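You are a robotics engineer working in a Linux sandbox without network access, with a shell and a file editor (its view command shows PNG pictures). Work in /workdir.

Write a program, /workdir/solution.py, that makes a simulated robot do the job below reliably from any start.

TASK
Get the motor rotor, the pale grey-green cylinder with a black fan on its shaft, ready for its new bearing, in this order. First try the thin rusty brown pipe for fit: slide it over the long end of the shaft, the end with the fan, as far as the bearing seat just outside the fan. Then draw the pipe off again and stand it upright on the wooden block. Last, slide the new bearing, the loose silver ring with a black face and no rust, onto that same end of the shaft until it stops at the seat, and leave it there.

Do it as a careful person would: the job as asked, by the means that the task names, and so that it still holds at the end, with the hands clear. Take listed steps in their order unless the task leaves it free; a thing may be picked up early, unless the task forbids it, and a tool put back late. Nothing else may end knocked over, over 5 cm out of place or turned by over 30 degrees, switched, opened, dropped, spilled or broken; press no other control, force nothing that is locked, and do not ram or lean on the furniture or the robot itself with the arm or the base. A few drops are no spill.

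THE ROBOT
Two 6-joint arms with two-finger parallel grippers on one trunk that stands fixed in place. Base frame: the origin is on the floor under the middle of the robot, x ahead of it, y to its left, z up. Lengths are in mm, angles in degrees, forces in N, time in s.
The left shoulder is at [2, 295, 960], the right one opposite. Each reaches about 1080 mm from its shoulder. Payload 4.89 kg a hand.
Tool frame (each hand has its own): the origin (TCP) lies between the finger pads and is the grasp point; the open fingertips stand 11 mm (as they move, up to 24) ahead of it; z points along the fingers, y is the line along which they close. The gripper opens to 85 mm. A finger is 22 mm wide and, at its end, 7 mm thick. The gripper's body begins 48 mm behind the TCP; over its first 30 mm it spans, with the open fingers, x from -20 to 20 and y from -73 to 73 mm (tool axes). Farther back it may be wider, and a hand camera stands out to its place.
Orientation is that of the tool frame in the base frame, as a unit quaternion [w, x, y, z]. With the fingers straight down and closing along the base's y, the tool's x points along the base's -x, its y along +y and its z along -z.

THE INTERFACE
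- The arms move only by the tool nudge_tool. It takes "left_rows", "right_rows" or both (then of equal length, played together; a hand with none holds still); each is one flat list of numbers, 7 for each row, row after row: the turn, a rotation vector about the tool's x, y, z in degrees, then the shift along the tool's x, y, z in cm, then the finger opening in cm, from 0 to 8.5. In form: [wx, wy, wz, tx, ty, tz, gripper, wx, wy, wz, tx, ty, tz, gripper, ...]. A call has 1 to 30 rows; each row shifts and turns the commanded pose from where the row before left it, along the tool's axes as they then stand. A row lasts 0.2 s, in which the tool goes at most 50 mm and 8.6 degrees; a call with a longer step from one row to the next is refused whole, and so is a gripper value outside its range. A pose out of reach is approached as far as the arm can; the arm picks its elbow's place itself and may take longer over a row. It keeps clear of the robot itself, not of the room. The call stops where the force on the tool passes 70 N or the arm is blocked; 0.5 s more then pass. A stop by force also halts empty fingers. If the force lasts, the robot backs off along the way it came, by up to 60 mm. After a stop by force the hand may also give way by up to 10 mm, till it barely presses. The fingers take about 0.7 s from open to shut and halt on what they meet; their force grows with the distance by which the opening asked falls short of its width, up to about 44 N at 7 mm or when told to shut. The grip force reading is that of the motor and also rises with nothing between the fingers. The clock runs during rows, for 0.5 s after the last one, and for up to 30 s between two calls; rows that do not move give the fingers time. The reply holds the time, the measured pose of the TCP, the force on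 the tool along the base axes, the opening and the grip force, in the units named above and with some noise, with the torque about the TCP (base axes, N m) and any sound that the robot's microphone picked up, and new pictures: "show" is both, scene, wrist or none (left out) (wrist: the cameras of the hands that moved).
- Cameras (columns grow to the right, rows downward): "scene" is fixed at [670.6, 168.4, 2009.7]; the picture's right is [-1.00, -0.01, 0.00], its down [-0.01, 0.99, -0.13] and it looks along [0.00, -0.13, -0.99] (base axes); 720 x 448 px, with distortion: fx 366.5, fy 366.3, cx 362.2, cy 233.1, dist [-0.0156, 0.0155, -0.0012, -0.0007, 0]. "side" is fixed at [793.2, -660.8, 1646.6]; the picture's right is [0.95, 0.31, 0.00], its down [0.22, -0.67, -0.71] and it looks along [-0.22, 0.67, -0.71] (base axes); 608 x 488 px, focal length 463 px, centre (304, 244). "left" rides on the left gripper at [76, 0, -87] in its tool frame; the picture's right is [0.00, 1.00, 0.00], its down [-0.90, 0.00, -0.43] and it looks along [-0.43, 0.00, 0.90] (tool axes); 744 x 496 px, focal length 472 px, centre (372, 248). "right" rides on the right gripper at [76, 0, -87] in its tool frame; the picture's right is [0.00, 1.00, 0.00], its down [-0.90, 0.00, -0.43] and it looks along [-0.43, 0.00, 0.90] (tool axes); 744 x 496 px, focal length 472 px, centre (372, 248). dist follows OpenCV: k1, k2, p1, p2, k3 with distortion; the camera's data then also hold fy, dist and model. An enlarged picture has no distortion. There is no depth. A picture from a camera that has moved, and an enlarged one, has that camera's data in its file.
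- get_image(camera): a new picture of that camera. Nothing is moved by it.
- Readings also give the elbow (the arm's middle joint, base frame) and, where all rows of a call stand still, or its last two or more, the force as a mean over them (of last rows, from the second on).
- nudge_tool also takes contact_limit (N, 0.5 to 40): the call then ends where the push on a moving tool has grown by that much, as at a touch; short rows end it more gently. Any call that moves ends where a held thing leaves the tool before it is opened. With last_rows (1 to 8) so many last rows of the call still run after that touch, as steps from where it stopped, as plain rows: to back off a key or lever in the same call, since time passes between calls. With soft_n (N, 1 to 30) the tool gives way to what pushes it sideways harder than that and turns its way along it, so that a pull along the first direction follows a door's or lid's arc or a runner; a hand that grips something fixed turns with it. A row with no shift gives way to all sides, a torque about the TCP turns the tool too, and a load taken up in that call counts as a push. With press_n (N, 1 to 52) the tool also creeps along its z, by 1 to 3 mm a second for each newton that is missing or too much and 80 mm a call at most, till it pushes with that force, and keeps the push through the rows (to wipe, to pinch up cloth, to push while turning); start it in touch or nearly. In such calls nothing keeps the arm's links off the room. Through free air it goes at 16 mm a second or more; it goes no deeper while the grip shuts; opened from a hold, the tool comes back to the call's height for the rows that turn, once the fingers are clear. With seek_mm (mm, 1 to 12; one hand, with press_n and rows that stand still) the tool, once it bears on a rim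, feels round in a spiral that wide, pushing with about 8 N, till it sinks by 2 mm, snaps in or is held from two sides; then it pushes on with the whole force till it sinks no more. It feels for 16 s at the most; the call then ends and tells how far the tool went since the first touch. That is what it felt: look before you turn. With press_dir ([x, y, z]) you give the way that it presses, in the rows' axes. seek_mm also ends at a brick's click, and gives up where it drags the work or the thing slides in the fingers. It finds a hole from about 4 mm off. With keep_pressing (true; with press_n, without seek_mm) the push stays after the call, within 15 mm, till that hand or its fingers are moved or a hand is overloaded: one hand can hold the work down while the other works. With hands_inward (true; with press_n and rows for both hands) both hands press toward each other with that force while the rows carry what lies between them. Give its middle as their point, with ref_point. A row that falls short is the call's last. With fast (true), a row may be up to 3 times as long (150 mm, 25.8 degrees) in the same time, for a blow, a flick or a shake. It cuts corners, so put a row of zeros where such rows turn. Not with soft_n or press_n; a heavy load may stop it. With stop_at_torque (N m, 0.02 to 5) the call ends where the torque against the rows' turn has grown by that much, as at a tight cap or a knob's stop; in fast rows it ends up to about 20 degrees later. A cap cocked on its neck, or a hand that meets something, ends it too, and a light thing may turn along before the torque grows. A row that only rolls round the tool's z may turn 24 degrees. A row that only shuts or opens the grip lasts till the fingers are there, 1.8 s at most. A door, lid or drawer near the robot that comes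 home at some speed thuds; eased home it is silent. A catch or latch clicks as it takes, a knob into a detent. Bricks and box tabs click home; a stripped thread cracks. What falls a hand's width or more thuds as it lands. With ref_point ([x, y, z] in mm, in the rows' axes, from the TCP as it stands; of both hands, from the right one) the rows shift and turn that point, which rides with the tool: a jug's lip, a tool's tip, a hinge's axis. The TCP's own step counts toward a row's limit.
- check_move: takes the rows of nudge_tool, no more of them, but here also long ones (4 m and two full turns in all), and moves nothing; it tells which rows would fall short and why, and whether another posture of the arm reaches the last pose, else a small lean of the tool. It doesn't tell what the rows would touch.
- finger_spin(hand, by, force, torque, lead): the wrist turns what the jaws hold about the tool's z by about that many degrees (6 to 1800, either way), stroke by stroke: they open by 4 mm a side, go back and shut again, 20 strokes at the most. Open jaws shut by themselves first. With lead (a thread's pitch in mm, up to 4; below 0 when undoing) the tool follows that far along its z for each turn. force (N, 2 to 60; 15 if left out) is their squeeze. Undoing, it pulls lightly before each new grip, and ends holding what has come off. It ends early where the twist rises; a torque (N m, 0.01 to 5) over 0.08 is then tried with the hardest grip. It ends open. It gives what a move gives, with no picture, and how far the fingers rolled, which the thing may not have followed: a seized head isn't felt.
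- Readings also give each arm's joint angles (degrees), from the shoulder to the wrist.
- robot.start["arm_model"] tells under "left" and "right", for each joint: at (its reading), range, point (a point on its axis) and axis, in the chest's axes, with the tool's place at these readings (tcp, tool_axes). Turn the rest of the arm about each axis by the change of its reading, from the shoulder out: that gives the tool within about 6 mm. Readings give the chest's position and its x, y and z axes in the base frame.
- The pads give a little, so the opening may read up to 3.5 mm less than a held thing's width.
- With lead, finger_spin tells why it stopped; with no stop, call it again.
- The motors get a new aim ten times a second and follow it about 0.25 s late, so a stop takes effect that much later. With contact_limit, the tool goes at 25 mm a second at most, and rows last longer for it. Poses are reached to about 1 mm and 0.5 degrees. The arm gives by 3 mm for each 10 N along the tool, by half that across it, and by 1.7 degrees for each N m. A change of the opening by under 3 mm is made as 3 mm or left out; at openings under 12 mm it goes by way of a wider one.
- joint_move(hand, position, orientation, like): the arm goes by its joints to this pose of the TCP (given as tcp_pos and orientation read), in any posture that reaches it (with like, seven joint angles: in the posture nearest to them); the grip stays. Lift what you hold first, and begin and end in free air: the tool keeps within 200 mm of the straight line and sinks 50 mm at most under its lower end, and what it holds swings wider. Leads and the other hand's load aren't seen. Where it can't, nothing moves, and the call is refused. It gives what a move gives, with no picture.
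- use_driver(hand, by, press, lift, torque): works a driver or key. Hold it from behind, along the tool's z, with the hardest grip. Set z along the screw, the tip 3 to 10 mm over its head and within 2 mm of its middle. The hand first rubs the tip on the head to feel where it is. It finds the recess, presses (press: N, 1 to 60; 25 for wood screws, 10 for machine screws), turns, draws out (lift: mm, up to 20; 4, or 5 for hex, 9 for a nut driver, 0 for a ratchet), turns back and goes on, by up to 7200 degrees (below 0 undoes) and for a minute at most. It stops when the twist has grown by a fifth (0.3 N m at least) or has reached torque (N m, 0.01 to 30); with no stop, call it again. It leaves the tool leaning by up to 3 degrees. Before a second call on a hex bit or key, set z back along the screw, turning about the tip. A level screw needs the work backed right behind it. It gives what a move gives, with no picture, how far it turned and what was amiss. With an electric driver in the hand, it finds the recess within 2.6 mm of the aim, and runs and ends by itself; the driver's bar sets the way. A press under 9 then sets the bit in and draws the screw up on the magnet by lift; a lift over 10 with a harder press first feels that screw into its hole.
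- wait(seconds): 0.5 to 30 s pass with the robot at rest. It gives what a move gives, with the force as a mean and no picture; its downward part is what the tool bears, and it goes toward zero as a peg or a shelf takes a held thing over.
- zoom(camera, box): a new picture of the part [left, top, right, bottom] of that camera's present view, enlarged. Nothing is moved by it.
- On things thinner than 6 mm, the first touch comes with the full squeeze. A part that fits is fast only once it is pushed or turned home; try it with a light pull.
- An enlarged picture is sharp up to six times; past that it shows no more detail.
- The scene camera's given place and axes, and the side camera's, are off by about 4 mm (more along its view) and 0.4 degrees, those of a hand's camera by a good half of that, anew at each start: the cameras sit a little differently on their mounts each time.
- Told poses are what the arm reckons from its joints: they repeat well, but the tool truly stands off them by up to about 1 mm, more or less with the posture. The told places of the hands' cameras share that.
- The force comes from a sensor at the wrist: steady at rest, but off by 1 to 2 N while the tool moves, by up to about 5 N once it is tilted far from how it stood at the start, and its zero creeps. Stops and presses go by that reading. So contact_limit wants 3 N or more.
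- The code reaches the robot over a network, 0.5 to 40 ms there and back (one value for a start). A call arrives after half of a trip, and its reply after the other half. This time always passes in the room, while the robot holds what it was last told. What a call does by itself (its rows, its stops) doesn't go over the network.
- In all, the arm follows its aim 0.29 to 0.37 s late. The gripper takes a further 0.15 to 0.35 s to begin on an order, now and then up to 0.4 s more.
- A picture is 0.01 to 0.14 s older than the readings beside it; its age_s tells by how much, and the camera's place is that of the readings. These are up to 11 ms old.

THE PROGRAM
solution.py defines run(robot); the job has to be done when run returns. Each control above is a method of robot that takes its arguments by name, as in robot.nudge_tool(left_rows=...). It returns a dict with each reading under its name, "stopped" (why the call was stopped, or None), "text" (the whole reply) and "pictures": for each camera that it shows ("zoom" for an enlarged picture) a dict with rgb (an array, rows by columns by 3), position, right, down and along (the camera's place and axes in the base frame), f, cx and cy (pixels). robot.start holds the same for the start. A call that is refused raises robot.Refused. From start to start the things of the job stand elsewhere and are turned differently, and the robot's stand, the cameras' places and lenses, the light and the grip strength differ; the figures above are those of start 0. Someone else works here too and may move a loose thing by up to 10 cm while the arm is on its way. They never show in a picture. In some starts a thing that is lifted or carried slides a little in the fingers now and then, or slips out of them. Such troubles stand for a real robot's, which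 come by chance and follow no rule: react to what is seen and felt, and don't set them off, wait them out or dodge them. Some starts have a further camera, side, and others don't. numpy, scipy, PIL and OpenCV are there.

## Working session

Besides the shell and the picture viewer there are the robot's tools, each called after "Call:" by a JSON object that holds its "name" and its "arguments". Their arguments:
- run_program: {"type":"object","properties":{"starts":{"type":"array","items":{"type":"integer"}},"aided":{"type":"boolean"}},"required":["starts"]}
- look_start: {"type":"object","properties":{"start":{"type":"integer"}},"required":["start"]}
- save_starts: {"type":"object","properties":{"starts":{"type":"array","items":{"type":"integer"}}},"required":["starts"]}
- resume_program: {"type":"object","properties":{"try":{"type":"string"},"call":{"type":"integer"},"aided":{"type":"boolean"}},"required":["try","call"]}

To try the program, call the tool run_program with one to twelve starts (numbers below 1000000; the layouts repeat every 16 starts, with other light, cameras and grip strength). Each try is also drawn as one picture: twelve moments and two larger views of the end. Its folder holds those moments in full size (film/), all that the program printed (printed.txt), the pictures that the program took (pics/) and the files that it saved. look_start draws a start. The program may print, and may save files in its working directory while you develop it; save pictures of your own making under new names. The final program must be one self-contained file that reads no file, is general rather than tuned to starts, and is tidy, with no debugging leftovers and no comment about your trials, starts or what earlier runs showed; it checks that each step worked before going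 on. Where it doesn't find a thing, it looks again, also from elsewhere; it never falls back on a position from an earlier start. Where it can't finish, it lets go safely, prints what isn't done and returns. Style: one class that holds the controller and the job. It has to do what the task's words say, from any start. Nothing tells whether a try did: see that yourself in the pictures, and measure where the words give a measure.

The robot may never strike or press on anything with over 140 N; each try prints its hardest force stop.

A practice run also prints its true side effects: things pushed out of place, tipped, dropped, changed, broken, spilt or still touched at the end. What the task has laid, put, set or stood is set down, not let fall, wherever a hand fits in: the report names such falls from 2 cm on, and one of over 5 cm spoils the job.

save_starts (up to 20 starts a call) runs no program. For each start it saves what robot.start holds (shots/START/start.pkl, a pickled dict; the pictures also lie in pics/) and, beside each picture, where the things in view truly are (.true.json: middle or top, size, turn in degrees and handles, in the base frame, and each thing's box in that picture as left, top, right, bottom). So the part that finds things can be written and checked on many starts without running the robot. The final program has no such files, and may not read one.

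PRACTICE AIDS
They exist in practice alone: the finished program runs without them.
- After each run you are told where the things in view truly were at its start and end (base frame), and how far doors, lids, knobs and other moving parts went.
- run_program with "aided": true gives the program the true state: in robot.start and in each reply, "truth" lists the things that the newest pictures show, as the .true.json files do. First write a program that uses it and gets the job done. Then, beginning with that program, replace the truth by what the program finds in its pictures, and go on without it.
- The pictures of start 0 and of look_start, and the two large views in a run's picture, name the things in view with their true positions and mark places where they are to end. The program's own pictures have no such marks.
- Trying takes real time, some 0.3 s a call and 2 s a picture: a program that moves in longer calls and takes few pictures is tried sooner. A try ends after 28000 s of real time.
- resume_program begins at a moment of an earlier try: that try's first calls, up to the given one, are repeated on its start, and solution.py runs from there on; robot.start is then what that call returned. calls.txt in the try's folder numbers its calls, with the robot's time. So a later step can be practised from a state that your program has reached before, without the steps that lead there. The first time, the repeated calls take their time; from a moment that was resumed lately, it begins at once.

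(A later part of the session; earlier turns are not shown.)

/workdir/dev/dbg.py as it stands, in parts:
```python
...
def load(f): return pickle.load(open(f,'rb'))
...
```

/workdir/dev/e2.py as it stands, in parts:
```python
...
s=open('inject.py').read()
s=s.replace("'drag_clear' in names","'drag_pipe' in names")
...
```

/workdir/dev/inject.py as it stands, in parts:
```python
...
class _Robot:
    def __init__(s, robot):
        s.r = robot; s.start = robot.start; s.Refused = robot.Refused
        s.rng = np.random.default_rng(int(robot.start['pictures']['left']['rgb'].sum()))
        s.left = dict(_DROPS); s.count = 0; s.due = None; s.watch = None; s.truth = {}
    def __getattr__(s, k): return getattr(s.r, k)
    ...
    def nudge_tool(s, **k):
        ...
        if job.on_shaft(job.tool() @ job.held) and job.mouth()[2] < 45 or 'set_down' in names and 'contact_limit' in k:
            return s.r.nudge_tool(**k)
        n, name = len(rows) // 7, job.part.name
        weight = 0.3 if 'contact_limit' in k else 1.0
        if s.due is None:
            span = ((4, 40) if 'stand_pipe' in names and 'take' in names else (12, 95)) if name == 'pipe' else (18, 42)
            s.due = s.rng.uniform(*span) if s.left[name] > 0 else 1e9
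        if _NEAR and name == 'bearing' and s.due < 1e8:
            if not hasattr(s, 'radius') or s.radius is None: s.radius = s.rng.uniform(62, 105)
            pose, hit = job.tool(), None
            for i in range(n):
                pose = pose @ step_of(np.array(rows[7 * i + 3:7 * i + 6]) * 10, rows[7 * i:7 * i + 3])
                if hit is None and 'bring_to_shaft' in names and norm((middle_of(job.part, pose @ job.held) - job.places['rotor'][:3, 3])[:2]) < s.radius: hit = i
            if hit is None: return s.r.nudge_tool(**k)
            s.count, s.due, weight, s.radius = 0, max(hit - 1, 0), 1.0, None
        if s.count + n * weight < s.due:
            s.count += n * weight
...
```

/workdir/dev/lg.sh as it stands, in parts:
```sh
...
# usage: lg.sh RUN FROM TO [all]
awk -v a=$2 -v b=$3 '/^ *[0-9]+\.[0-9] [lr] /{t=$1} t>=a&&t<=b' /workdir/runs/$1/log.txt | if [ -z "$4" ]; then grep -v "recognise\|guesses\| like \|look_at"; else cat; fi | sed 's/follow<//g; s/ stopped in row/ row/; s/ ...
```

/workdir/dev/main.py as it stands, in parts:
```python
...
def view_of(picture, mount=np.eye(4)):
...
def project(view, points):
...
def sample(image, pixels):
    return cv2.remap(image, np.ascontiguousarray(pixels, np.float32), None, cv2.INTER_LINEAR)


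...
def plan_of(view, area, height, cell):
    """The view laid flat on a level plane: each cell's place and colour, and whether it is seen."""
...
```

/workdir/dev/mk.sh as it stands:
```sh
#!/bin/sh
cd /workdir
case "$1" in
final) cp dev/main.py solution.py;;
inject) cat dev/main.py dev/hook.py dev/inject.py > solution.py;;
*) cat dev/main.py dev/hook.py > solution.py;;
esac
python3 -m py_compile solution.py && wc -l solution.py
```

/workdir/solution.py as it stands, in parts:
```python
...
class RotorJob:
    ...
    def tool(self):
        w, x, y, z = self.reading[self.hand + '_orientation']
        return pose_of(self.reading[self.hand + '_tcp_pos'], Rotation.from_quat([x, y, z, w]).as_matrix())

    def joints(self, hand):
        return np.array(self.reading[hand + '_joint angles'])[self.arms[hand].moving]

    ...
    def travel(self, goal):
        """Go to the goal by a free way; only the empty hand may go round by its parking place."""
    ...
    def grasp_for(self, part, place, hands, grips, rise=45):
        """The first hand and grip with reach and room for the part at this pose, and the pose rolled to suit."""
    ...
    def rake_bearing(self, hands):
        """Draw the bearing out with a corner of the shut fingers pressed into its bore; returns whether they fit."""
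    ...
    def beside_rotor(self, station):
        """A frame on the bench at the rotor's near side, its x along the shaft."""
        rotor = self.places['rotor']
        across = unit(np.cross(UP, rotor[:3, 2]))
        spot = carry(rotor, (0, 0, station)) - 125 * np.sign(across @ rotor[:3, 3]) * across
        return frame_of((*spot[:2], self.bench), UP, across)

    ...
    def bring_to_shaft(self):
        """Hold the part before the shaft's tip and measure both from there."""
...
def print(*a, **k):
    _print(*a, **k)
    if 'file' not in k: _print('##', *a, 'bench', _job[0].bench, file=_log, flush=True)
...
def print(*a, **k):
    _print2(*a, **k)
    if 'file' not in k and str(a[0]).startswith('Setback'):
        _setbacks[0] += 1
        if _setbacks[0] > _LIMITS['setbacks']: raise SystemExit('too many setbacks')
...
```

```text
    ~~~~~~~~~~~~~~~~^^^^^^^^^^^^^^^^^^^^^^^^^^^^^^^^^^^^^^^
  File "solution.py", line 1127, in carry_level
    self.travel(waiting)
    ~~~~~~~~~~~^^^^^^^^^
  File "solution.py", line 702, in travel
    stopped = self.follow([pose for leg in zip(poses, poses[1:]) for pose in line(*leg, self.stride(*leg))])
  File "solution.py", line 1283, in follow
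    return _follow(self, path, **options)
  File "solution.py", line 570, in follow
    self.reading = self.robot.nudge_tool(**{self.hand + '_rows': [float(v) for v in rows]}, **options)
                   ~~~~~~~~~~~~~~~~~~~~~^^^^^^^^^^^^^^^^^^^^^^^^^^^^^^^^^^^^^^^^^^^^^^^^^^^^^^^^^^^^^^
  File "solution.py", line 1357, in nudge_tool
    if hit is None and 'bring_to_shaft' in names and norm((middle_of(job.part, pose @ job.held) - job.places['rotor'][:3, 3])[:2]) < s.radius: hit = i
                                                     ^^^^^^^^^^^^^^^^^^^^^^^^^^^^^^^^^^^^^^^^^^^^^^^^^^^^^^^^^^^^^^^^^^^^^^^^^^^^^^^^^^^^^^^^
TypeError: '<' not supported between instances of 'float' and 'function'

start 40: the program crashed; ended at 215 s after 100 calls; force stops 0; side effects: bearing front is still touched; picture: runs/020_start40/film.png
truly, at the start (base frame, mm): steel drift pipe middle [746.0, -117.0, 873.0], turned 0.0 degrees; front bearing seat top [890.0, -235.0, 922.0], turned -90.0 degrees; hardwood block top [790.0, -350.0, 898.0], turned -90.0 degrees; new bearing middle [784.0, 487.0, 866.0], turned 144.0 degrees
truly, at the end (base frame, mm): steel drift pipe middle [781.0, -352.0, 965.0], turned -37.0 degrees; front bearing seat top [890.0, -235.0, 922.0], turned -90.0 degrees; hardwood block top [790.0, -350.0, 898.0], turned -90.0 degrees; new bearing middle [768.0, -107.0, 911.0], turned 144.0 degrees; new bearing inner race middle [768.0, -107.0, 911.0], turned to 0.0 degrees (shut 0.0, open 360.0); motor rotor middle [890.0, -144.0, 907.0], turned -90.0 degrees; hardwood block middle [790.0, -350.0, 879.0], turned -90.0 degrees; pump seal plate middle [1078.0, -195.0, 894.0], turned -105.0 degrees
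truly, parts that move: upper puller jaw turns from -6 (shut) to 28 (open) degrees: 21 at the start, 21 to 21 on the way, 21 at the end; front puller jaw turns from -6 (shut) to 28 (open) degrees: -0.3 at the start, -0.3 to -0.3 on the way, -0.3 at the end; puller spindle slides from -60 (shut) to 2 (open) mm: 0 at the start, 0 to 0 on the way, 0 at the end; ratchet lever turns from -25 (shut) to 25 (open) degrees: -25 at the start, -25 to -25 on the way, -25 at the end; puller screw turns from -14400 (shut) to 480 (open) degrees: -0 at the start, -0 to -0 on the way, -0 at the end; new bearing inner race turns from 0 (shut) to 360 (open) degrees: 0 at the start, 0 to 0 on the way, 0 at the end
Done: surveying the bench.
Done: trying the pipe on the shaft.
Done: standing the pipe on the block.
Traceback (most recent call last):
  File "solution.py", line 1385, in run
    RotorJob(_Robot(robot)).run()
    ~~~~~~~~~~~~~~~~~~~~~~~~~~~^^
  File "solution.py", line 1247, in run
    while steps and self.attempt(steps[0][0]):
                    ~~~~~~~~~~~~^^^^^^^^^^^^^
  File "solution.py", line 1230, in attempt
    step()
    ~~~~^^
  File "solution.py", line 1219, in fit_bearing
    self.slide_on(BEARING)
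    ~~~~~~~~~~~~~^^^^^^^^^
  File "solution.py", line 1172, in slide_on
    self.bring_to_shaft()
    ~~~~~~~~~~~~~~~~~~~^^
  File "solution.py", line 1140, in bring_to_shaft
    self.carry_level(self.at_shaft((0, perch, CLEAR + 12)))
    ~~~~~~~~~~~~~~~~^^^^^^^^^^^^^^^^^^^^^^^^^^^^^^^^^^^^^^^
  File "solution.py", line 1127, in carry_level
    self.travel(waiting)
    ~~~~~~~~~~~^^^^^^^^^
  File "solution.py", line 702, in travel
    stopped = self.follow([pose for leg in zip(poses, poses[1:]) for pose in line(*leg, self.stride(*leg))])
  File "solution.py", line 1283, in follow
    return _follow(self, path, **options)
  File "solution.py", line 570, in follow
    self.reading = self.robot.nudge_tool(**{self.hand + '_rows': [float(v) for v in rows]}, **options)
                   ~~~~~~~~~~~~~~~~~~~~~^^^^^^^^^^^^^^^^^^^^^^^^^^^^^^^^^^^^^^^^^^^^^^^^^^^^^^^^^^^^^^
  File "solution.py", line 1357, in nudge_tool
    if hit is None and 'bring_to_shaft' in names and norm((middle_of(job.part, pose @ job.held) - job.places['rotor'][:3, 3])[:2]) < s.radius: hit = i
                                                     ^^^^^^^^^^^^^^^^^^^^^^^^^^^^^^^^^^^^^^^^^^^^^^^^^^^^^^^^^^^^^^^^^^^^^^^^^^^^^^^^^^^^^^^^
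TypeError: '<' not supported between instances of 'float' and 'function'

start 41: the program crashed; ended at 343 s after 145 calls; force stops 0; side effects: bearing front is still touched; picture: runs/020_start41/film.png
truly, at the start (base frame, mm): steel drift pipe middle [696.0, -67.0, 873.0], turned 0.0 degrees; front bearing seat top [840.0, -185.0, 922.0], turned -90.0 degrees; hardwood block top [740.0, -300.0, 898.0], turned -90.0 degrees; new bearing middle [698.0, 314.0, 866.0], turned -1.0 degrees; hardwood block middle [740.0, -300.0, 879.0], turned -90.0 degrees
truly, at the end (base frame, mm): steel drift pipe middle [731.0, -302.0, 965.0], turned 113.0 degrees; front bearing seat top [840.0, -185.0, 922.0], turned -90.0 degrees; hardwood block top [740.0, -300.0, 898.0], turned -90.0 degrees; new bearing middle [716.0, -59.0, 911.0], turned 23.0 degrees; new bearing inner race middle [716.0, -59.0, 911.0], turned to 0.0 degrees (shut 0.0, open 360.0); motor rotor middle [840.0, -95.0, 907.0], turned -90.0 degrees; hardwood block middle [740.0, -300.0, 879.0], turned -90.0 degrees; pump seal plate middle [1028.0, -145.0, 894.0], turned -105.0 degrees; flange nut middle [1051.0, -46.0, 863.0], turned -90.0 degrees; long brass screw middle [1053.0, -36.0, 863.0], turned -166.0 degrees; chrome cap nut middle [1057.0, -58.0, 868.0], turned -80.0 degrees; front puller jaw middle [1117.0, -194.0, 873.0], turned to -0.3 degrees (shut -6.0, open 28.0); socket extension bar middle [1132.0, 27.0, 866.0], turned -131.0 degrees; puller spindle middle [1143.0, -180.0, 886.0], slid to 0.0 (shut -60.0, open 2.0)
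truly, parts that move: upper puller jaw turns from -6 (shut) to 28 (open) degrees: 21 at the start, 21 to 21 on the way, 21 at the end; front puller jaw turns from -6 (shut) to 28 (open) degrees: -0.3 at the start, -0.3 to -0.3 on the way, -0.3 at the end; puller spindle slides from -60 (shut) to 2 (open) mm: 0 at the start, 0 to 0 on the way, 0 at the end; new bearing inner race turns from 0 (shut) to 360 (open) degrees: 0 at the start, 0 to 0 on the way, 0 at the end; puller screw turns from -14400 (shut) to 480 (open) degrees: -0 at the start, -0 to -0 on the way, -0 at the end; rear puller jaw turns from -6 (shut) to 28 (open) degrees: -0 at the start, -0 to -0 on the way, -0 at the end
Done: surveying the bench.
Done: trying the pipe on the shaft.
Done: standing the pipe on the block.
Setback: the bearing has left the fingers.
Setback: the bearing has left the fingers.
Traceback (most recent call last):
  File "solution.py", line 1385, in run
    RotorJob(_Robot(robot)).run()
    ~~~~~~~~~~~~~~~~~~~~~~~~~~~^^
  File "solution.py", line 1247, in run
    while steps and self.attempt(steps[0][0]):
                    ~~~~~~~~~~~~^^^^^^^^^^^^^
  File "solution.py", line 1230, in attempt
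    step()
    ~~~~^^
  File "solution.py", line 1219, in fit_bearing
    self.slide_on(BEARING)
    ~~~~~~~~~~~~~^^^^^^^^^
  File "solution.py", line 1172, in slide_on
    self.bring_to_shaft()
    ~~~~~~~~~~~~~~~~~~~^^
  File "solution.py", line 1140, in bring_to_shaft
    self.carry_level(self.at_shaft((0, perch, CLEAR + 12)))
    ~~~~~~~~~~~~~~~~^^^^^^^^^^^^^^^^^^^^^^^^^^^^^^^^^^^^^^^
  File "solution.py", line 1127, in carry_level
    self.travel(waiting)
    ~~~~~~~~~~~^^^^^^^^^
  File "solution.py", line 702, in travel
    stopped = self.follow([pose for leg in zip(poses, poses[1:]) for pose in line(*leg, self.stride(*leg))])
  File "solution.py", line 1283, in follow
    return _follow(self, path, **options)
  File "solution.py", line 570, in follow
    self.reading = self.robot.nudge_tool(**{self.hand + '_rows': [float(v) for v in rows]}, **options)
                   ~~~~~~~~~~~~~~~~~~~~~^^^^^^^^^^^^^^^^^^^^^^^^^^^^^^^^^^^^^^^^^^^^^^^^^^^^^^^^^^^^^^
  File "solution.py", line 1357, in nudge_tool
    if hit is None and 'bring_to_shaft' in names and norm((middle_of(job.part, pose @ job.held) - job.places['rotor'][:3, 3])[:2]) < s.radius: hit = i
                                                     ^^^^^^^^^^^^^^^^^^^^^^^^^^^^^^^^^^^^^^^^^^^^^^^^^^^^^^^^^^^^^^^^^^^^^^^^^^^^^^^^^^^^^^^^
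TypeError: '<' not supported between instances of 'float' and 'function'

start 43: the program crashed; ended at 227 s after 106 calls; force stops 0; side effects: bearing front is still touched; picture: runs/020_start43/film.png
truly, at the start (base frame, mm): steel drift pipe middle [696.0, -67.0, 873.0], turned 0.0 degrees; front bearing seat top [840.0, -185.0, 922.0], turned -90.0 degrees; hardwood block top [740.0, -300.0, 898.0], turned -90.0 degrees; new bearing middle [866.0, 291.0, 866.0], turned 74.0 degrees; hardwood block middle [740.0, -300.0, 879.0], turned -90.0 degrees
truly, at the end (base frame, mm): steel drift pipe middle [731.0, -300.0, 965.0], turned 115.0 degrees; front bearing seat top [840.0, -185.0, 922.0], turned -90.0 degrees; hardwood block top [740.0, -300.0, 898.0], turned -90.0 degrees; new bearing middle [715.0, -59.0, 911.0], turned 60.0 degrees; new bearing inner race middle [715.0, -59.0, 911.0], turned to -0.0 degrees (shut 0.0, open 360.0); motor rotor middle [840.0, -95.0, 907.0], turned -90.0 degrees; hardwood block middle [740.0, -300.0, 879.0], turned -90.0 degrees; pump seal plate middle [1028.0, -145.0, 894.0], turned -105.0 degrees; flange nut middle [1051.0, -46.0, 863.0], turned -90.0 degrees; long brass screw middle [1053.0, -36.0, 863.0], turned -166.0 degrees; chrome cap nut middle [1057.0, -58.0, 868.0], turned -80.0 degrees; earth lug middle [1062.0, -73.0, 866.0], turned -75.0 degrees; yellow zinc screw middle [1137.0, 53.0, 864.0], turned 80.0 degrees; socket extension bar middle [1132.0, 27.0, 866.0], turned -131.0 degrees
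truly, parts that move: upper puller jaw turns from -6 (shut) to 28 (open) degrees: 21 at the start, 21 to 21 on the way, 21 at the end; front puller jaw turns from -6 (shut) to 28 (open) degrees: -0.3 at the start, -0.3 to -0.3 on the way, -0.3 at the end; new bearing inner race turns from 0 (shut) to 360 (open) degrees: 0 at the start, 0 to 0 on the way, -0 at the end; repair kit box lid turns from 0 (shut) to 150 (open) degrees: -0 at the start, -0 to -0 on the way, -0 at the end; bearing box lid turns from 0 (shut) to 150 (open) degrees: -0 at the start, -0 to -0 on the way, -0 at the end
Done: surveying the bench.
Done: trying the pipe on the shaft.
Done: standing the pipe on the block.
Traceback (most recent call last):
  File "solution.py", line 1385, in run
    RotorJob(_Robot(robot)).run()
    ~~~~~~~~~~~~~~~~~~~~~~~~~~~^^
  File "solution.py", line 1247, in run
    while steps and self.attempt(steps[0][0]):
                    ~~~~~~~~~~~~^^^^^^^^^^^^^
  File "solution.py", line 1230, in attempt
    step()
    ~~~~^^
  File "solution.py", line 1219, in fit_bearing
    self.slide_on(BEARING)
    ~~~~~~~~~~~~~^^^^^^^^^
  File "solution.py", line 1172, in slide_on
    self.bring_to_shaft()
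    ~~~~~~~~~~~~~~~~~~~^^
  File "solution.py", line 1140, in bring_to_shaft
    self.carry_level(self.at_shaft((0, perch, CLEAR + 12)))
    ~~~~~~~~~~~~~~~~^^^^^^^^^^^^^^^^^^^^^^^^^^^^^^^^^^^^^^^
  File "solution.py", line 1127, in carry_level
    self.travel(waiting)
    ~~~~~~~~~~~^^^^^^^^^
  File "solution.py", line 702, in travel
    stopped = self.follow([pose for leg in zip(poses, poses[1:]) for pose in line(*leg, self.stride(*leg))])
  File "solution.py", line 1283, in follow
    return _follow(self, path, **options)
  File "solution.py", line 570, in follow
    self.reading = self.robot.nudge_tool(**{self.hand + '_rows': [float(v) for v in rows]}, **options)
                   ~~~~~~~~~~~~~~~~~~~~~^^^^^^^^^^^^^^^^^^^^^^^^^^^^^^^^^^^^^^^^^^^^^^^^^^^^^^^^^^^^^^
  File "solution.py", line 1357, in nudge_tool
    if hit is None and 'bring_to_shaft' in names and norm((middle_of(job.part, pose @ job.held) - job.places['rotor'][:3, 3])[:2]) < s.radius: hit = i
                                                     ^^^^^^^^^^^^^^^^^^^^^^^^^^^^^^^^^^^^^^^^^^^^^^^^^^^^^^^^^^^^^^^^^^^^^^^^^^^^^^^^^^^^^^^^
TypeError: '<' not supported between instances of 'float' and 'function'

start 46: the program crashed; ended at 401 s after 175 calls; force stops 0; side effects: bearing front is still touched; picture: runs/020_start46/film.png
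truly, at the start (base frame, mm): steel drift pipe middle [696.0, -67.0, 873.0], turned 0.0 degrees; front bearing seat top [840.0, -185.0, 922.0], turned -90.0 degrees; hardwood block top [740.0, -300.0, 898.0], turned -90.0 degrees; new bearing middle [942.0, 399.0, 866.0], turned 159.0 degrees
truly, at the end (base frame, mm): steel drift pipe middle [732.0, -300.0, 965.0], turned 97.0 degrees; front bearing seat top [840.0, -185.0, 922.0], turned -90.0 degrees; hardwood block top [740.0, -300.0, 898.0], turned -90.0 degrees; new bearing middle [717.0, -57.0, 911.0], turned 126.0 degrees; new bearing inner race middle [717.0, -57.0, 911.0], turned to 0.3 degrees (shut 0.0, open 360.0); motor rotor middle [840.0, -94.0, 907.0], turned -90.0 degrees; hardwood block middle [740.0, -300.0, 879.0], turned -90.0 degrees; pump seal plate middle [1028.0, -145.0, 894.0], turned -105.0 degrees; flange nut middle [1051.0, -46.0, 863.0], turned -90.0 degrees; long brass screw middle [1053.0, -36.0, 863.0], turned -166.0 degrees; chrome cap nut middle [1057.0, -58.0, 868.0], turned -80.0 degrees; earth lug middle [1062.0, -73.0, 866.0], turned -75.0 degrees; front puller jaw middle [1117.0, -193.0, 873.0], turned to -0.3 degrees (shut -6.0, open 28.0); socket extension bar middle [1132.0, 27.0, 866.0], turned -131.0 degrees; puller spindle middle [1143.0, -179.0, 886.0], slid to 0.0 (shut -60.0, open 2.0)
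truly, parts that move: upper puller jaw turns from -6 (shut) to 28 (open) degrees: 21 at the start, 21 to 21 on the way, 21 at the end; front puller jaw turns from -6 (shut) to 28 (open) degrees: -0.3 at the start, -0.3 to -0.3 on the way, -0.3 at the end; puller spindle slides from -60 (shut) to 2 (open) mm: 0 at the start, 0 to 0 on the way, 0 at the end; rear puller jaw turns from -6 (shut) to 28 (open) degrees: -0 at the start, -0 to -0 on the way, -0 at the end; new bearing inner race turns from 0 (shut) to 360 (open) degrees: 0 at the start, 0 to 0.3 on the way, 0.3 at the end; shaft seal box lid turns from 0 (shut) to 150 (open) degrees: -0 at the start, -0 to -0 on the way, -0 at the end; repair kit box lid turns from 0 (shut) to 150 (open) degrees: -0 at the start, -0 to -0 on the way, -0 at the end; bearing box lid turns from 0 (shut) to 150 (open) degrees: -0 at the start, -0 to -0 on the way, -0 at the end
Done: surveying the bench.
Setback: the pipe has left the fingers.
Done: trying the pipe on the shaft.
Done: standing the pipe on the block.
Setback: the bearing has left the fingers.
Setback: the fingers did not get round the bearing.
Traceback (most recent call last):
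  File "solution.py", line 1385, in run
    RotorJob(_Robot(robot)).run()
    ~~~~~~~~~~~~~~~~~~~~~~~~~~~^^
  File "solution.py", line 1247, in run
    while steps and self.attempt(steps[0][0]):
                    ~~~~~~~~~~~~^^^^^^^^^^^^^
  File "solution.py", line 1230, in attempt
    step()
    ~~~~^^
  File "solution.py", line 1219, in fit_bearing
    self.slide_on(BEARING)
    ~~~~~~~~~~~~~^^^^^^^^^
  File "solution.py", line 1172, in slide_on
    self.bring_to_shaft()
    ~~~~~~~~~~~~~~~~~~~^^
  File "solution.py", line 1140, in bring_to_shaft
    self.carry_level(self.at_shaft((0, perch, CLEAR + 12)))
    ~~~~~~~~~~~~~~~~^^^^^^^^^^^^^^^^^^^^^^^^^^^^^^^^^^^^^^^
  File "solution.py", line 1127, in carry_level
    self.travel(waiting)
    ~~~~~~~~~~~^^^^^^^^^
  File "solution.py", line 702, in travel
    stopped = self.follow([pose for leg in zip(poses, poses[1:]) for pose in line(*leg, self.stride(*leg))])
  File "solution.py", line 1283, in follow
    return _follow(self, path, **options)
  File "solution.py", line 570, in follow
    self.reading = self.robot.nudge_tool(**{self.hand + '_rows': [float(v) for v in rows]}, **options)
                   ~~~~~~~~~~~~~~~~~~~~~^^^^^^^^^^^^^^^^^^^^^^^^^^^^^^^^^^^^^^^^^^^^^^^^^^^^^^^^^^^^^^
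  File "solution.py", line 1357, in nudge_tool
    if hit is None and 'bring_to_shaft' in names and norm((middle_of(job.part, pose @ job.held) - job.places['rotor'][:3, 3])[:2]) < s.radius: hit = i
                                                     ^^^^^^^^^^^^^^^^^^^^^^^^^^^^^^^^^^^^^^^^^^^^^^^^^^^^^^^^^^^^^^^^^^^^^^^^^^^^^^^^^^^^^^^^
TypeError: '<' not supported between instances of 'float' and 'function'
```

```bash
cd /workdir/dev; sed -i "s/if not hasattr(s, 'radius') or s.radius is None:/if s.radius is None:/; s/s.watch = None; s.truth = {}/s.watch = None; s.truth = {}; s.radius = None/" inject.py; ./mk.sh inject
cat > t34.py <<'EOF'
# smoke test of the inject build with a fake robot
import runpy,sys,os,pickle,numpy as np
os.chdir('/tmp'); sys.path.insert(0,'/workdir/dev')
from dbg import load
g=runpy.run_path('/workdir/solution.py'); G=g['fit'].__globals__
d=load('/workdir/runs/019_start23/state9.pkl')
class R:
    start=d['start']; Refused=KeyError
    def __init__(s): s.reading=dict(s.start)
    def nudge_tool(s,right_rows,**k):
        p=job.tool()
        for r in np.reshape(right_rows,(-1,7)): p=p@G['step_of'](r[3:6]*10,r[:3])
        x,y,z,w=G['Rotation'].from_matrix(p[:3,:3]).as_quat(); arm=job.arms['right']
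        q=np.array(s.reading['right_joint angles']); j=G['inverse'](arm,p,job.joints('right'),8); q[arm.moving]=j if j is not None else q[arm.moving]
        s.reading=dict(s.reading,right_tcp_pos=p[:3,3],right_orientation=[w,x,y,z],right_width=40.0 if right_rows[-1]==0 and len(right_rows)>7 else right_rows[-1]*10,stopped=None); s.reading['right_joint angles']=q
        return s.reading
    def wait(s,**k): return s.reading
job=G['RotorJob'](G['_Robot'](R()))
for k,v in d.items():
    if k not in('start','clock'): setattr(job,k,v)
job.part=None; job.bumps=[]; job.hand='right'
print(job.rake_bearing(['right','left']))
B=G['BEARING']; h,grip,place=job.grasp_for(B,job.beside_rotor(-130),['right'],B.grips); job.travel(G['raised'](place@np.linalg.inv(grip),45)); job.part,job.held=B,grip; job.opening['right']=0.0
try: job.bring_to_shaft()
except RuntimeError as e: print('->',e)
EOF
OMP_NUM_THREADS=1 python3 t34.py 2>&1 | tail -5
for s in 35 38 39 41 46; do echo "== $s"; grep -B3 "## Setback" ../runs/020_start$s/log.txt | sed 's/follow<//g; s/ stopped in row/ row/; s/ bench 8.*//; s/(right hand).*//; s/  */ /g; s/, /,/g; s/ q=[^]]*]//' | cut -c1-150 | grep -v "^--" | awk 'NR%4==3||NR%4==0'; done
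```

```text
1386 solution.py
DRAGGED True [-69.  40.   0.]
True
INJECT bearing follow<follow<travel row 10/26 at [-125.  128.   50.] up 1.00 width 0.0
-> the bearing has left the fingers
== 35
 224.8 r move<pick<take n=3 at [712.9,-56.7,930.8] F=[1.7,0.4,-2.9] w=22.0 STOP row 3 
## Setback: the bearing has left the fingers.
 267.9 r move<pick<take n=3 at [713.3,-55.9,930.6] F=[1.7,-0.1,-2.5] w=28.4 STOP row 3 
## Setback: the bearing has left the fingers.
== 38
 213.5 r set_fingers<grasp<pick n=1 at [712.7,-103.8,886.4] F=[-2.4,-1.3,1.1] w=54.2 
## Setback: the fingers did not get round the bearing.
== 39
 fit058 bearing confirm<grasp<pick s=0.02 at [669. -57.2 860.4] z [0.004,-0.001,1.0] moved [ 4.57 -1.28 0.2 0. 0.02]
## Setback: the bearing is not seen where it should be.
== 41
 175.4 l travel<set_down<take n=38 at [702.0,247.3,928.8] F=[1.0,0.5,-1.5] w=8.4 STOP row 8 (left hand): the held thing left the tool; 
## Setback: the bearing has left the fingers.
 233.7 l move<pick<take n=3 at [700.7,272.4,930.5] F=[1.3,-0.3,-2.2] w=28.8 STOP row 3 (left hand): the held thing left the tool; 
## Setback: the bearing has left the fingers.
== 46
 63.7 r travel<carry_level<bring_to_shaft n=40 at [714.4,-108.7,935.9] F=[-0.8,1.8,0.3] w=0.0 STOP row 5 
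## Setback: the pipe has left the fingers.
 222.0 l travel<set_down<take n=50 at [908.2,340.0,930.7] F=[0.4,0.7,0.3] w=0.0 STOP row 8 (left hand): the held thing left the tool; 
## Setback: the bearing has left the fingers.
 280.9 l set_fingers<grasp<pick n=1 at [918.7,362.9,886.8] F=[0.0,0.7,0.0] w=54.9 
## Setback: the fingers did not get round the bearing.
```

Call:
{"name": "run_program", "arguments": {"starts": [32,33,34,38,39,40,43], "aided": true}}

```text
start 32: the program ran to its end; ended at 517 s after 227 calls; force stops 0; side effects: none; picture: runs/021_start32/film.png
truly, at the start (base frame, mm): steel drift pipe middle [696.0, -67.0, 873.0], turned 0.0 degrees; front bearing seat top [840.0, -185.0, 922.0], turned -90.0 degrees; hardwood block top [740.0, -300.0, 898.0], turned -90.0 degrees; new bearing middle [799.0, 443.0, 866.0], turned -59.0 degrees
truly, at the end (base frame, mm): steel drift pipe middle [731.0, -301.0, 965.0], turned 114.0 degrees; front bearing seat top [840.0, -185.0, 922.0], turned -90.0 degrees; hardwood block top [740.0, -300.0, 898.0], turned -90.0 degrees; new bearing middle [840.0, -192.0, 922.0], turned 179.0 degrees
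truly, parts that move: upper puller jaw turns from -6 (shut) to 28 (open) degrees: 21 at the start, 21 to 21 on the way, 21 at the end; front puller jaw turns from -6 (shut) to 28 (open) degrees: -0.3 at the start, -0.3 to -0.3 on the way, -0.3 at the end; puller spindle slides from -60 (shut) to 2 (open) mm: 0 at the start, 0 to 0 on the way, 0 at the end; puller screw turns from -14400 (shut) to 480 (open) degrees: -0 at the start, -0 to -0 on the way, -0 at the end; new bearing inner race turns from 0 (shut) to 360 (open) degrees: 0 at the start, -0.1 to 0 on the way, -0.1 at the end; shaft seal box lid turns from 0 (shut) to 150 (open) degrees: -0 at the start, -0 to -0 on the way, -0 at the end; repair kit box lid turns from 0 (shut) to 150 (open) degrees: -0 at the start, -0 to -0 on the way, -0 at the end; bearing box lid turns from 0 (shut) to 150 (open) degrees: -0 at the start, -0 to -0 on the way, -0 at the end
Done: surveying the bench.
Done: trying the pipe on the shaft.
Done: standing the pipe on the block.
Setback: the fingers did not get round the bearing.
INJECT bearing follow<follow<travel row 9/25 at [-103.   91.   70.] up 1.00 width 0.0
Setback: the bearing has left the fingers.
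LIES bearing [-114.  112.    6.] tilt 0 yaw -91.0
INJECT bearing follow<follow<travel row 11/25 at [-76.   5.  99.] up 1.00 width 0.0
Setback: the bearing has left the fingers.
LIES bearing [-90.  16.   6.] tilt 0 yaw -96.0
INJECT bearing follow<follow<travel row 1/15 at [-76.   4.  85.] up 1.00 width 0.0
Setback: the bearing has left the fingers.
LIES bearing [-91.  15.   6.] tilt 0 yaw -98.0
Done: sliding the bearing to its seat.
Done: seeing that the pipe still stands.

start 33: the program ran to its end; ended at 480 s after 213 calls; force stops 0; side effects: none; picture: runs/021_start33/film.png
truly, at the start (base frame, mm): steel drift pipe middle [646.0, -67.0, 873.0], turned 0.0 degrees; front bearing seat top [790.0, -185.0, 922.0], turned -90.0 degrees; hardwood block top [690.0, -300.0, 898.0], turned -90.0 degrees; new bearing middle [896.0, 423.0, 866.0], turned 111.0 degrees; hardwood block middle [690.0, -300.0, 879.0], turned -90.0 degrees
truly, at the end (base frame, mm): steel drift pipe middle [681.0, -302.0, 965.0], turned 114.0 degrees; front bearing seat top [790.0, -185.0, 922.0], turned -90.0 degrees; hardwood block top [690.0, -300.0, 898.0], turned -90.0 degrees; new bearing middle [790.0, -192.0, 922.0], turned -3.0 degrees
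truly, parts that move: upper puller jaw turns from -6 (shut) to 28 (open) degrees: 21 at the start, 21 to 21 on the way, 21 at the end; front puller jaw turns from -6 (shut) to 28 (open) degrees: -0.3 at the start, -0.3 to -0.3 on the way, -0.3 at the end; puller spindle slides from -60 (shut) to 2 (open) mm: 0 at the start, 0 to 0 on the way, 0 at the end; rear puller jaw turns from -6 (shut) to 28 (open) degrees: -0 at the start, -0 to -0 on the way, -0 at the end; worn bearing inner race turns from 0 (shut) to 360 (open) degrees: 0 at the start, 0 to 0 on the way, 0 at the end; new bearing inner race turns from 0 (shut) to 360 (open) degrees: 0 at the start, 0 to 0.6 on the way, 0.6 at the end; shaft seal box lid turns from 0 (shut) to 150 (open) degrees: -0 at the start, -0 to -0 on the way, -0 at the end; repair kit box lid turns from 0 (shut) to 150 (open) degrees: -0 at the start, -0 to -0 on the way, -0 at the end
Done: surveying the bench.
Done: trying the pipe on the shaft.
Done: standing the pipe on the block.
Setback: the bearing is not seen where it should be.
INJECT bearing follow<follow<travel row 17/28 at [-59. -22.  97.] up 1.00 width 0.0
Setback: the bearing has left the fingers.
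LIES bearing [-71.  -6.   6.] tilt 0 yaw 75.0
INJECT bearing follow<follow<travel row 1/14 at [-57. -19.  87.] up 1.00 width 0.0
Setback: the bearing has left the fingers.
LIES bearing [-70.  -4.   6.] tilt 0 yaw 75.0
INJECT bearing follow<follow<travel row 0/14 at [-64. -13.  84.] up 1.00 width 0.0
Setback: the bearing has left the fingers.
LIES bearing [-71.  -6.   6.] tilt 0 yaw 74.0
Done: sliding the bearing to its seat.
Done: seeing that the pipe still stands.

start 34: the program ran to its end; ended at 492 s after 212 calls; force stops 0; side effects: none; picture: runs/021_start34/film.png
truly, at the start (base frame, mm): steel drift pipe middle [646.0, -67.0, 873.0], turned 0.0 degrees; front bearing seat top [790.0, -185.0, 922.0], turned -90.0 degrees; hardwood block top [690.0, -300.0, 898.0], turned -90.0 degrees; new bearing middle [754.0, 488.0, 866.0], turned 88.0 degrees; hardwood block middle [690.0, -300.0, 879.0], turned -90.0 degrees; motor rotor middle [790.0, -95.0, 907.0], turned -90.0 degrees
truly, at the end (base frame, mm): steel drift pipe middle [682.0, -302.0, 965.0], turned 114.0 degrees; front bearing seat top [790.0, -185.0, 922.0], turned -90.0 degrees; hardwood block top [690.0, -300.0, 898.0], turned -90.0 degrees; new bearing middle [790.0, -192.0, 922.0], turned -4.0 degrees
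truly, parts that move: upper puller jaw turns from -6 (shut) to 28 (open) degrees: 21 at the start, 21 to 21 on the way, 21 at the end; front puller jaw turns from -6 (shut) to 28 (open) degrees: -0.3 at the start, -0.3 to -0.3 on the way, -0.3 at the end; puller spindle slides from -60 (shut) to 2 (open) mm: 0 at the start, 0 to 0 on the way, 0 at the end; ratchet lever turns from -25 (shut) to 25 (open) degrees: -25 at the start, -25 to -25 on the way, -25 at the end; new bearing inner race turns from 0 (shut) to 360 (open) degrees: 0 at the start, 0 to 17 on the way, 15.7 at the end
Done: surveying the bench.
Done: trying the pipe on the shaft.
Done: standing the pipe on the block.
INJECT bearing follow<follow<travel row 18/26 at [-34. -49. 109.] up 1.00 width 0.0
Setback: the bearing has left the fingers.
LIES bearing [-57. -34.   6.] tilt 0 yaw 72.0
DRAGGED True [-25.  43.   0.]
LIES bearing [-78.   0.   6.] tilt 0 yaw 57.0
INJECT bearing follow<follow<travel row 1/15 at [-63. -15.  79.] up 1.00 width 0.0
Setback: the bearing has left the fingers.
LIES bearing [-81.  -5.   6.] tilt 0 yaw 61.0
INJECT bearing follow<follow<travel row 0/14 at [-66. -19.  71.] up 1.00 width 0.0
Setback: the bearing has left the fingers.
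LIES bearing [-78.  -6.   6.] tilt 0 yaw 59.0
Done: sliding the bearing to its seat.
Done: seeing that the pipe still stands.

start 38: the program ran to its end; ended at 449 s after 201 calls; force stops 0; side effects: none; picture: runs/021_start38/film.png
truly, at the start (base frame, mm): steel drift pipe middle [696.0, -117.0, 873.0], turned 0.0 degrees; front bearing seat top [840.0, -235.0, 922.0], turned -90.0 degrees; hardwood block top [740.0, -350.0, 898.0], turned -90.0 degrees; new bearing middle [735.0, 225.0, 866.0], turned 4.0 degrees; hardwood block middle [740.0, -350.0, 879.0], turned -90.0 degrees
truly, at the end (base frame, mm): steel drift pipe middle [732.0, -350.0, 965.0], turned -35.0 degrees; front bearing seat top [840.0, -235.0, 922.0], turned -90.0 degrees; hardwood block top [740.0, -350.0, 898.0], turned -90.0 degrees; new bearing middle [840.0, -242.0, 922.0], turned -16.0 degrees
truly, parts that move: upper puller jaw turns from -6 (shut) to 28 (open) degrees: 21 at the start, 21 to 21 on the way, 21 at the end; front puller jaw turns from -6 (shut) to 28 (open) degrees: -0.3 at the start, -0.3 to -0.3 on the way, -0.3 at the end; new bearing inner race turns from 0 (shut) to 360 (open) degrees: 0 at the start, -0.9 to 0.2 on the way, -0.5 at the end; puller screw turns from -14400 (shut) to 480 (open) degrees: -0 at the start, -0 to -0 on the way, -0 at the end; puller spindle slides from -60 (shut) to 2 (open) mm: 0 at the start, 0 to 0 on the way, 0 at the end; repair kit box lid turns from 0 (shut) to 150 (open) degrees: -0 at the start, -0 to -0 on the way, -0 at the end
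Done: surveying the bench.
Done: trying the pipe on the shaft.
Done: standing the pipe on the block.
INJECT bearing follow<follow<travel row 12/26 at [-78.   4.  96.] up 1.00 width 0.0
Setback: the bearing has left the fingers.
LIES bearing [-91.  22.   6.] tilt 0 yaw -48.0
INJECT bearing follow<follow<travel row 10/30 at [-70.   1.  80.] up 0.74 width 0.0
Setback: the bearing has left the fingers.
LIES bearing [-88. -23.   6.] tilt 0 yaw -11.0
INJECT bearing follow<follow<travel row 0/15 at [-74. -31.  61.] up 1.00 width 0.0
Setback: the bearing has left the fingers.
LIES bearing [-90. -22.   6.] tilt 0 yaw -8.0
Done: sliding the bearing to its seat.
Done: seeing that the pipe still stands.

start 39: the program ran to its end; ended at 485 s after 224 calls; force stops 0; side effects: none; picture: runs/021_start39/film.png
truly, at the start (base frame, mm): steel drift pipe middle [646.0, -67.0, 873.0], turned 0.0 degrees; front bearing seat top [790.0, -185.0, 922.0], turned -90.0 degrees; hardwood block top [690.0, -300.0, 898.0], turned -90.0 degrees; new bearing middle [664.0, 268.0, 866.0], turned 21.0 degrees
truly, at the end (base frame, mm): steel drift pipe middle [681.0, -300.0, 965.0], turned 114.0 degrees; front bearing seat top [790.0, -185.0, 922.0], turned -90.0 degrees; hardwood block top [690.0, -300.0, 898.0], turned -90.0 degrees; new bearing middle [790.0, -191.0, 923.0], turned 177.0 degrees
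truly, parts that move: upper puller jaw turns from -6 (shut) to 28 (open) degrees: 21 at the start, 21 to 21 on the way, 21 at the end; front puller jaw turns from -6 (shut) to 28 (open) degrees: -0.3 at the start, -0.3 to -0.3 on the way, -0.3 at the end; puller spindle slides from -60 (shut) to 2 (open) mm: 0 at the start, 0 to 0 on the way, 0 at the end; new bearing inner race turns from 0 (shut) to 360 (open) degrees: 0 at the start, -2 to 0.8 on the way, -1.4 at the end; puller screw turns from -14400 (shut) to 480 (open) degrees: -0 at the start, -0 to -0 on the way, -0 at the end; rear puller jaw turns from -6 (shut) to 28 (open) degrees: -0 at the start, -0 to -0 on the way, -0 at the end
Done: surveying the bench.
Done: trying the pipe on the shaft.
Done: standing the pipe on the block.
INJECT bearing follow<follow<travel row 8/26 at [-89.  42.  88.] up 1.00 width 0.0
Setback: the bearing has left the fingers.
LIES bearing [-95.  63.   6.] tilt 0 yaw -29.0
Setback: the fingers did not get round the bearing.
INJECT bearing follow<follow<travel row 11/30 at [-50.  64. 130.] up 0.99 width 0.0
Setback: the bearing has left the fingers.
LIES bearing [-107.   86.    6.] tilt 180 yaw -119.0
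INJECT bearing follow<follow<travel row 4/22 at [-85.  41.  90.] up 1.00 width 0.0
Setback: the bearing has left the fingers.
LIES bearing [-92.  58.   6.] tilt 180 yaw -116.0
Done: sliding the bearing to its seat.
Done: seeing that the pipe still stands.

start 40: the program ran to its end; ended at 695 s after 251 calls; force stops 0; side effects: none; picture: runs/021_start40/film.png
truly, at the start (base frame, mm): steel drift pipe middle [746.0, -117.0, 873.0], turned 0.0 degrees; front bearing seat top [890.0, -235.0, 922.0], turned -90.0 degrees; hardwood block top [790.0, -350.0, 898.0], turned -90.0 degrees; new bearing middle [784.0, 487.0, 866.0], turned 144.0 degrees
truly, at the end (base frame, mm): steel drift pipe middle [781.0, -351.0, 965.0], turned -36.0 degrees; front bearing seat top [890.0, -235.0, 922.0], turned -90.0 degrees; hardwood block top [790.0, -350.0, 898.0], turned -90.0 degrees; new bearing middle [890.0, -241.0, 923.0], turned -27.0 degrees
truly, parts that move: upper puller jaw turns from -6 (shut) to 28 (open) degrees: 21 at the start, 21 to 21 on the way, 21 at the end; front puller jaw turns from -6 (shut) to 28 (open) degrees: -0.3 at the start, -0.3 to -0.3 on the way, -0.3 at the end; puller spindle slides from -60 (shut) to 2 (open) mm: 0 at the start, 0 to 0 on the way, 0 at the end; ratchet lever turns from -25 (shut) to 25 (open) degrees: -25 at the start, -25 to -25 on the way, -25 at the end; puller screw turns from -14400 (shut) to 480 (open) degrees: -0 at the start, -0 to -0 on the way, -0 at the end; new bearing inner race turns from 0 (shut) to 360 (open) degrees: 0 at the start, 0 to 33.9 on the way, 33.9 at the end; rear puller jaw turns from -6 (shut) to 28 (open) degrees: -0 at the start, -0 to -0 on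 the way, -0 at the end; worn bearing inner race turns from 0 (shut) to 360 (open) degrees: 0 at the start, 0 to 0 on the way, 0 at the end
Done: surveying the bench.
Done: trying the pipe on the shaft.
Done: standing the pipe on the block.
INJECT bearing follow<follow<travel row 10/25 at [-87.  14.  85.] up 1.00 width 0.0
Setback: the bearing has left the fingers.
LIES bearing [-91.  33.   6.] tilt 0 yaw 147.0
INJECT bearing follow<follow<travel row 0/30 at [-89.  33.  81.] up 1.00 width 0.0
Setback: the bearing has left the fingers.
LIES bearing [-92.  34.   6.] tilt 0 yaw 145.0
INJECT bearing follow<follow<travel row 7/15 at [-30. -61. 112.] up 0.95 width 0.0
Setback: the bearing has left the fingers.
LIES bearing [50. 12. 20.] tilt 90 yaw 9.0
DRAGGED True [  0. -80.   0.]
LIES bearing [ 51. -12.   6.] tilt 180 yaw 85.0
DRAGGED True [43. 25.  0.]
LIES bearing [85.  9.  6.] tilt 180 yaw 85.0
DRAGGED True [ 12. -22.   0.]
LIES bearing [96. -8.  6.] tilt 180 yaw 94.0
Setback: the bearing is hemmed in.
Done: sliding the bearing to its seat.
Done: seeing that the pipe still stands.

start 43: the program ran to its end; ended at 460 s after 204 calls; force stops 0; side effects: none; picture: runs/021_start43/film.png
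truly, at the start (base frame, mm): steel drift pipe middle [696.0, -67.0, 873.0], turned 0.0 degrees; front bearing seat top [840.0, -185.0, 922.0], turned -90.0 degrees; hardwood block top [740.0, -300.0, 898.0], turned -90.0 degrees; new bearing middle [866.0, 291.0, 866.0], turned 74.0 degrees; hardwood block middle [740.0, -300.0, 879.0], turned -90.0 degrees
truly, at the end (base frame, mm): steel drift pipe middle [730.0, -300.0, 965.0], turned 115.0 degrees; front bearing seat top [840.0, -185.0, 922.0], turned -90.0 degrees; hardwood block top [740.0, -300.0, 898.0], turned -90.0 degrees; new bearing middle [840.0, -192.0, 922.0], turned -22.0 degrees
truly, parts that move: upper puller jaw turns from -6 (shut) to 28 (open) degrees: 21 at the start, 21 to 21 on the way, 21 at the end; front puller jaw turns from -6 (shut) to 28 (open) degrees: -0.3 at the start, -0.3 to -0.3 on the way, -0.3 at the end; puller spindle slides from -60 (shut) to 2 (open) mm: 0 at the start, 0 to 0 on the way, 0 at the end; new bearing inner race turns from 0 (shut) to 360 (open) degrees: 0 at the start, 0 to 0.6 on the way, 0.6 at the end; repair kit box lid turns from 0 (shut) to 150 (open) degrees: -0 at the start, -0 to -0 on the way, -0 at the end; bearing box lid turns from 0 (shut) to 150 (open) degrees: -0 at the start, -0 to -0 on the way, -0 at the end
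Done: surveying the bench.
Done: trying the pipe on the shaft.
Done: standing the pipe on the block.
INJECT bearing follow<follow<travel row 10/26 at [-85.  21.  93.] up 1.00 width 0.0
Setback: the bearing has left the fingers.
LIES bearing [-90.  48.   6.] tilt 0 yaw 59.0
INJECT bearing follow<follow<travel row 1/18 at [-83.  39. 102.] up 1.00 width 0.0
Setback: the bearing has left the fingers.
LIES bearing [-95.  41.   6.] tilt 0 yaw 62.0
INJECT bearing follow<follow<travel row 3/18 at [-74.   8.  91.] up 1.00 width 0.0
Setback: the bearing has left the fingers.
LIES bearing [-88.  28.   6.] tilt 0 yaw 63.0
Done: sliding the bearing to its seat.
Done: seeing that the pipe still stands.
```

```bash
cd /workdir; ls shots | tr '\n' ' '; python3 - <<'EOF'
import json,glob
for n in range(16):
    seen={}
    for f in glob.glob(f'/workdir/shots/{n}/pics/*.true.json'):
        t=json.load(open(f)); t=t if isinstance(t,list) else t.get('things',t)
        for x in t: seen.setdefault(x['name'],(f[-16:],x))
    w=[(k,v[0],v[1].get('centre'),v[1].get('size'),v[1].get('box')) for k,v in seen.items() if 'worn' in k or 'old' in k]
    print(n,w[:1])
EOF
grep -l "worn bearing" runs/*/*.txt runs/*/*.json 2>/dev/null | head -3; ls runs/021_start33 | grep -v "^fit" | tr '\n' ' '
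```

```text
0 1 10 11 12 13 14 15 16 17 18 19 2 20 21 22 23 24 25 26 27 28 29 3 30 31 32 33 34 35 36 37 38 39 4 40 41 42 43 44 45 46 47 48 49 5 50 51 52 53 54 55 6 7 8 9 0 []
1 []
2 []
3 []
4 []
5 []
6 []
7 []
8 []
9 []
10 []
11 []
12 []
13 []
14 []
15 []
calls.txt film film.png log.txt pics printed.txt solution.py state1.pkl state2.pkl state3.pkl state4.pkl 
```

```bash
cd /workdir/dev; ls ../runs/021_start33/pics | head -8 | tr '\n' ' '; python3 - <<'EOF'
import cv2,glob,json,numpy as np
f=sorted(glob.glob('/workdir/runs/021_start33/pics/*scene.png'))[-1]; print(f)
im=cv2.imread(f); cv2.imwrite('/tmp/m.png',cv2.resize(im[40:420,60:660],None,fx=2,fy=2,interpolation=cv2.INTER_CUBIC))
for f in glob.glob('/workdir/runs/021_start33/pics/*.true.json'):
    t=json.load(open(f)); t=t if isinstance(t,list) else t.get('things',t)
    for x in t:
        if 'worn' in x['name']: print(f[-25:],x['name'],x.get('centre'),x.get('size'),x.get('tilt'),x.get('box'))
EOF
grep -h "like bearing" ../runs/021_start*/log.txt | awk 'NR<=400' | awk '{ if (NF>=8) print }' | head -12
```

```text
000_left.json 000_left.png 000_right.json 000_right.png 000_scene.json 000_scene.png 000_side.json 000_side.png /workdir/runs/021_start33/pics/103_scene.png
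  like bearing [[798.0, 448.0], [1138.0, 346.0], [1084.0, -136.0]]
  like bearing [[900.0, 422.0], [486.0, 81.0], [481.0, -131.0]]
  like bearing [[754.0, 489.0], [1078.0, 364.0], [808.0, -139.0]]
  like bearing [[732.0, 219.0], [1084.0, -189.0], [849.0, -298.0]]
  like bearing [[662.0, 260.0], [985.0, -151.0], [1110.0, 186.0]]
  like bearing [[790.0, 491.0], [1088.0, -565.0], [878.0, -200.0]]
```

View /tmp/m.png

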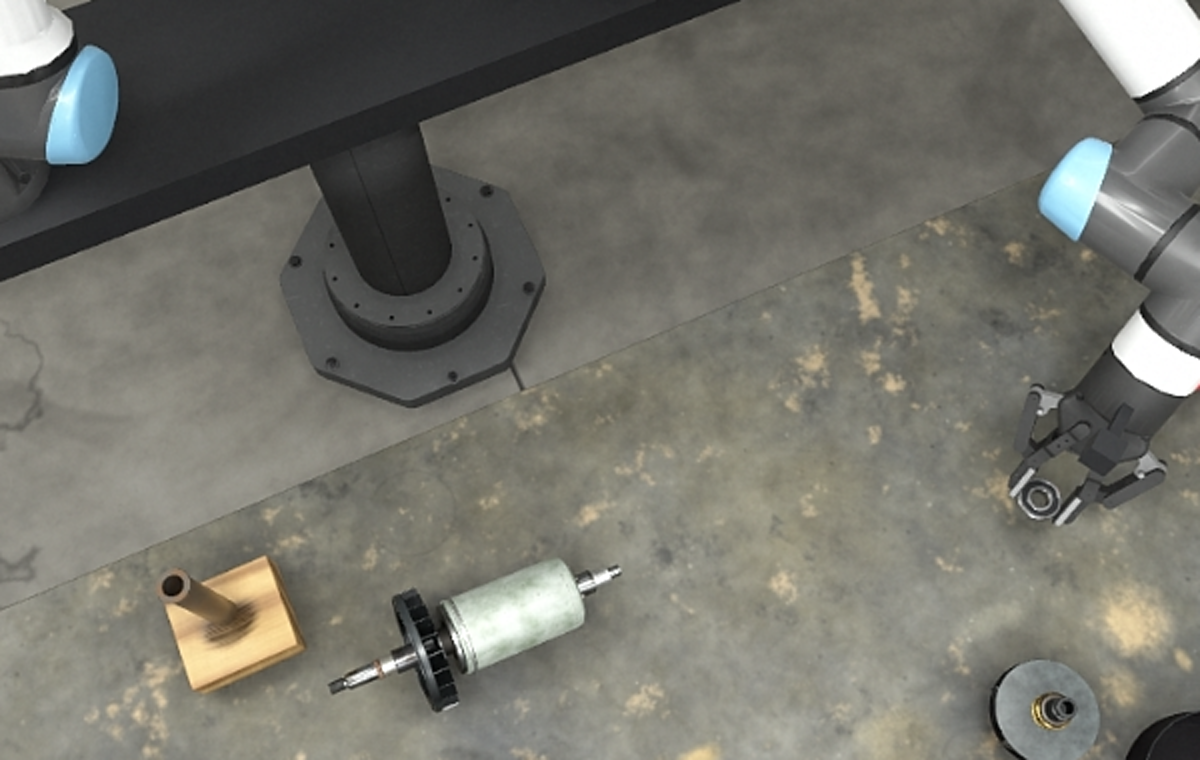

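```bash
cd /workdir/dev; python3 - <<'EOF'
import sys; sys.path.insert(0,'.')
import cv2,glob,json,numpy as np,pickle
from main import *
best=None
for n in range(56):
    st=pickle.load(open(f'/workdir/shots/{n}/start.pkl','rb'))
    t=json.load(open(f'/workdir/shots/{n}/pics/000_scene.true.json')); t=t if isinstance(t,list) else t.get('things',t)
    seat=[x for x in t if x['name']=='front bearing seat'][0]; seat=np.array(seat.get('top') or seat['centre'])
    for cam,p in st['pictures'].items():
        if cam not in('scene','side'): continue
        v=view_of(p); pl=plan_of(v,(seat[0]+100,seat[0]+520,seat[1]-400,seat[1]+500),872,1.0)
        sc=pl.seen.mean()*pl.span
        if best is None or sc>best[0]: best=(sc,n,cam,seat,v,pl)
sc,n,cam,seat,v,pl=best; print(sc,n,cam,seat)
im=sample(v.rgb,project(v,pl.points))[...,::-1]
cv2.imwrite('/tmp/m.png',cv2.resize(im,None,fx=1.4,fy=1.4,interpolation=cv2.INTER_CUBIC))
EOF
```

```text
0.408971620646527 23 scene [ 790. -185.  922.][ WARN:0@3.611] global loadsave.cpp:1063 imwrite_ Unsupported depth image for selected encoder is fallbacked to CV_8U.
```

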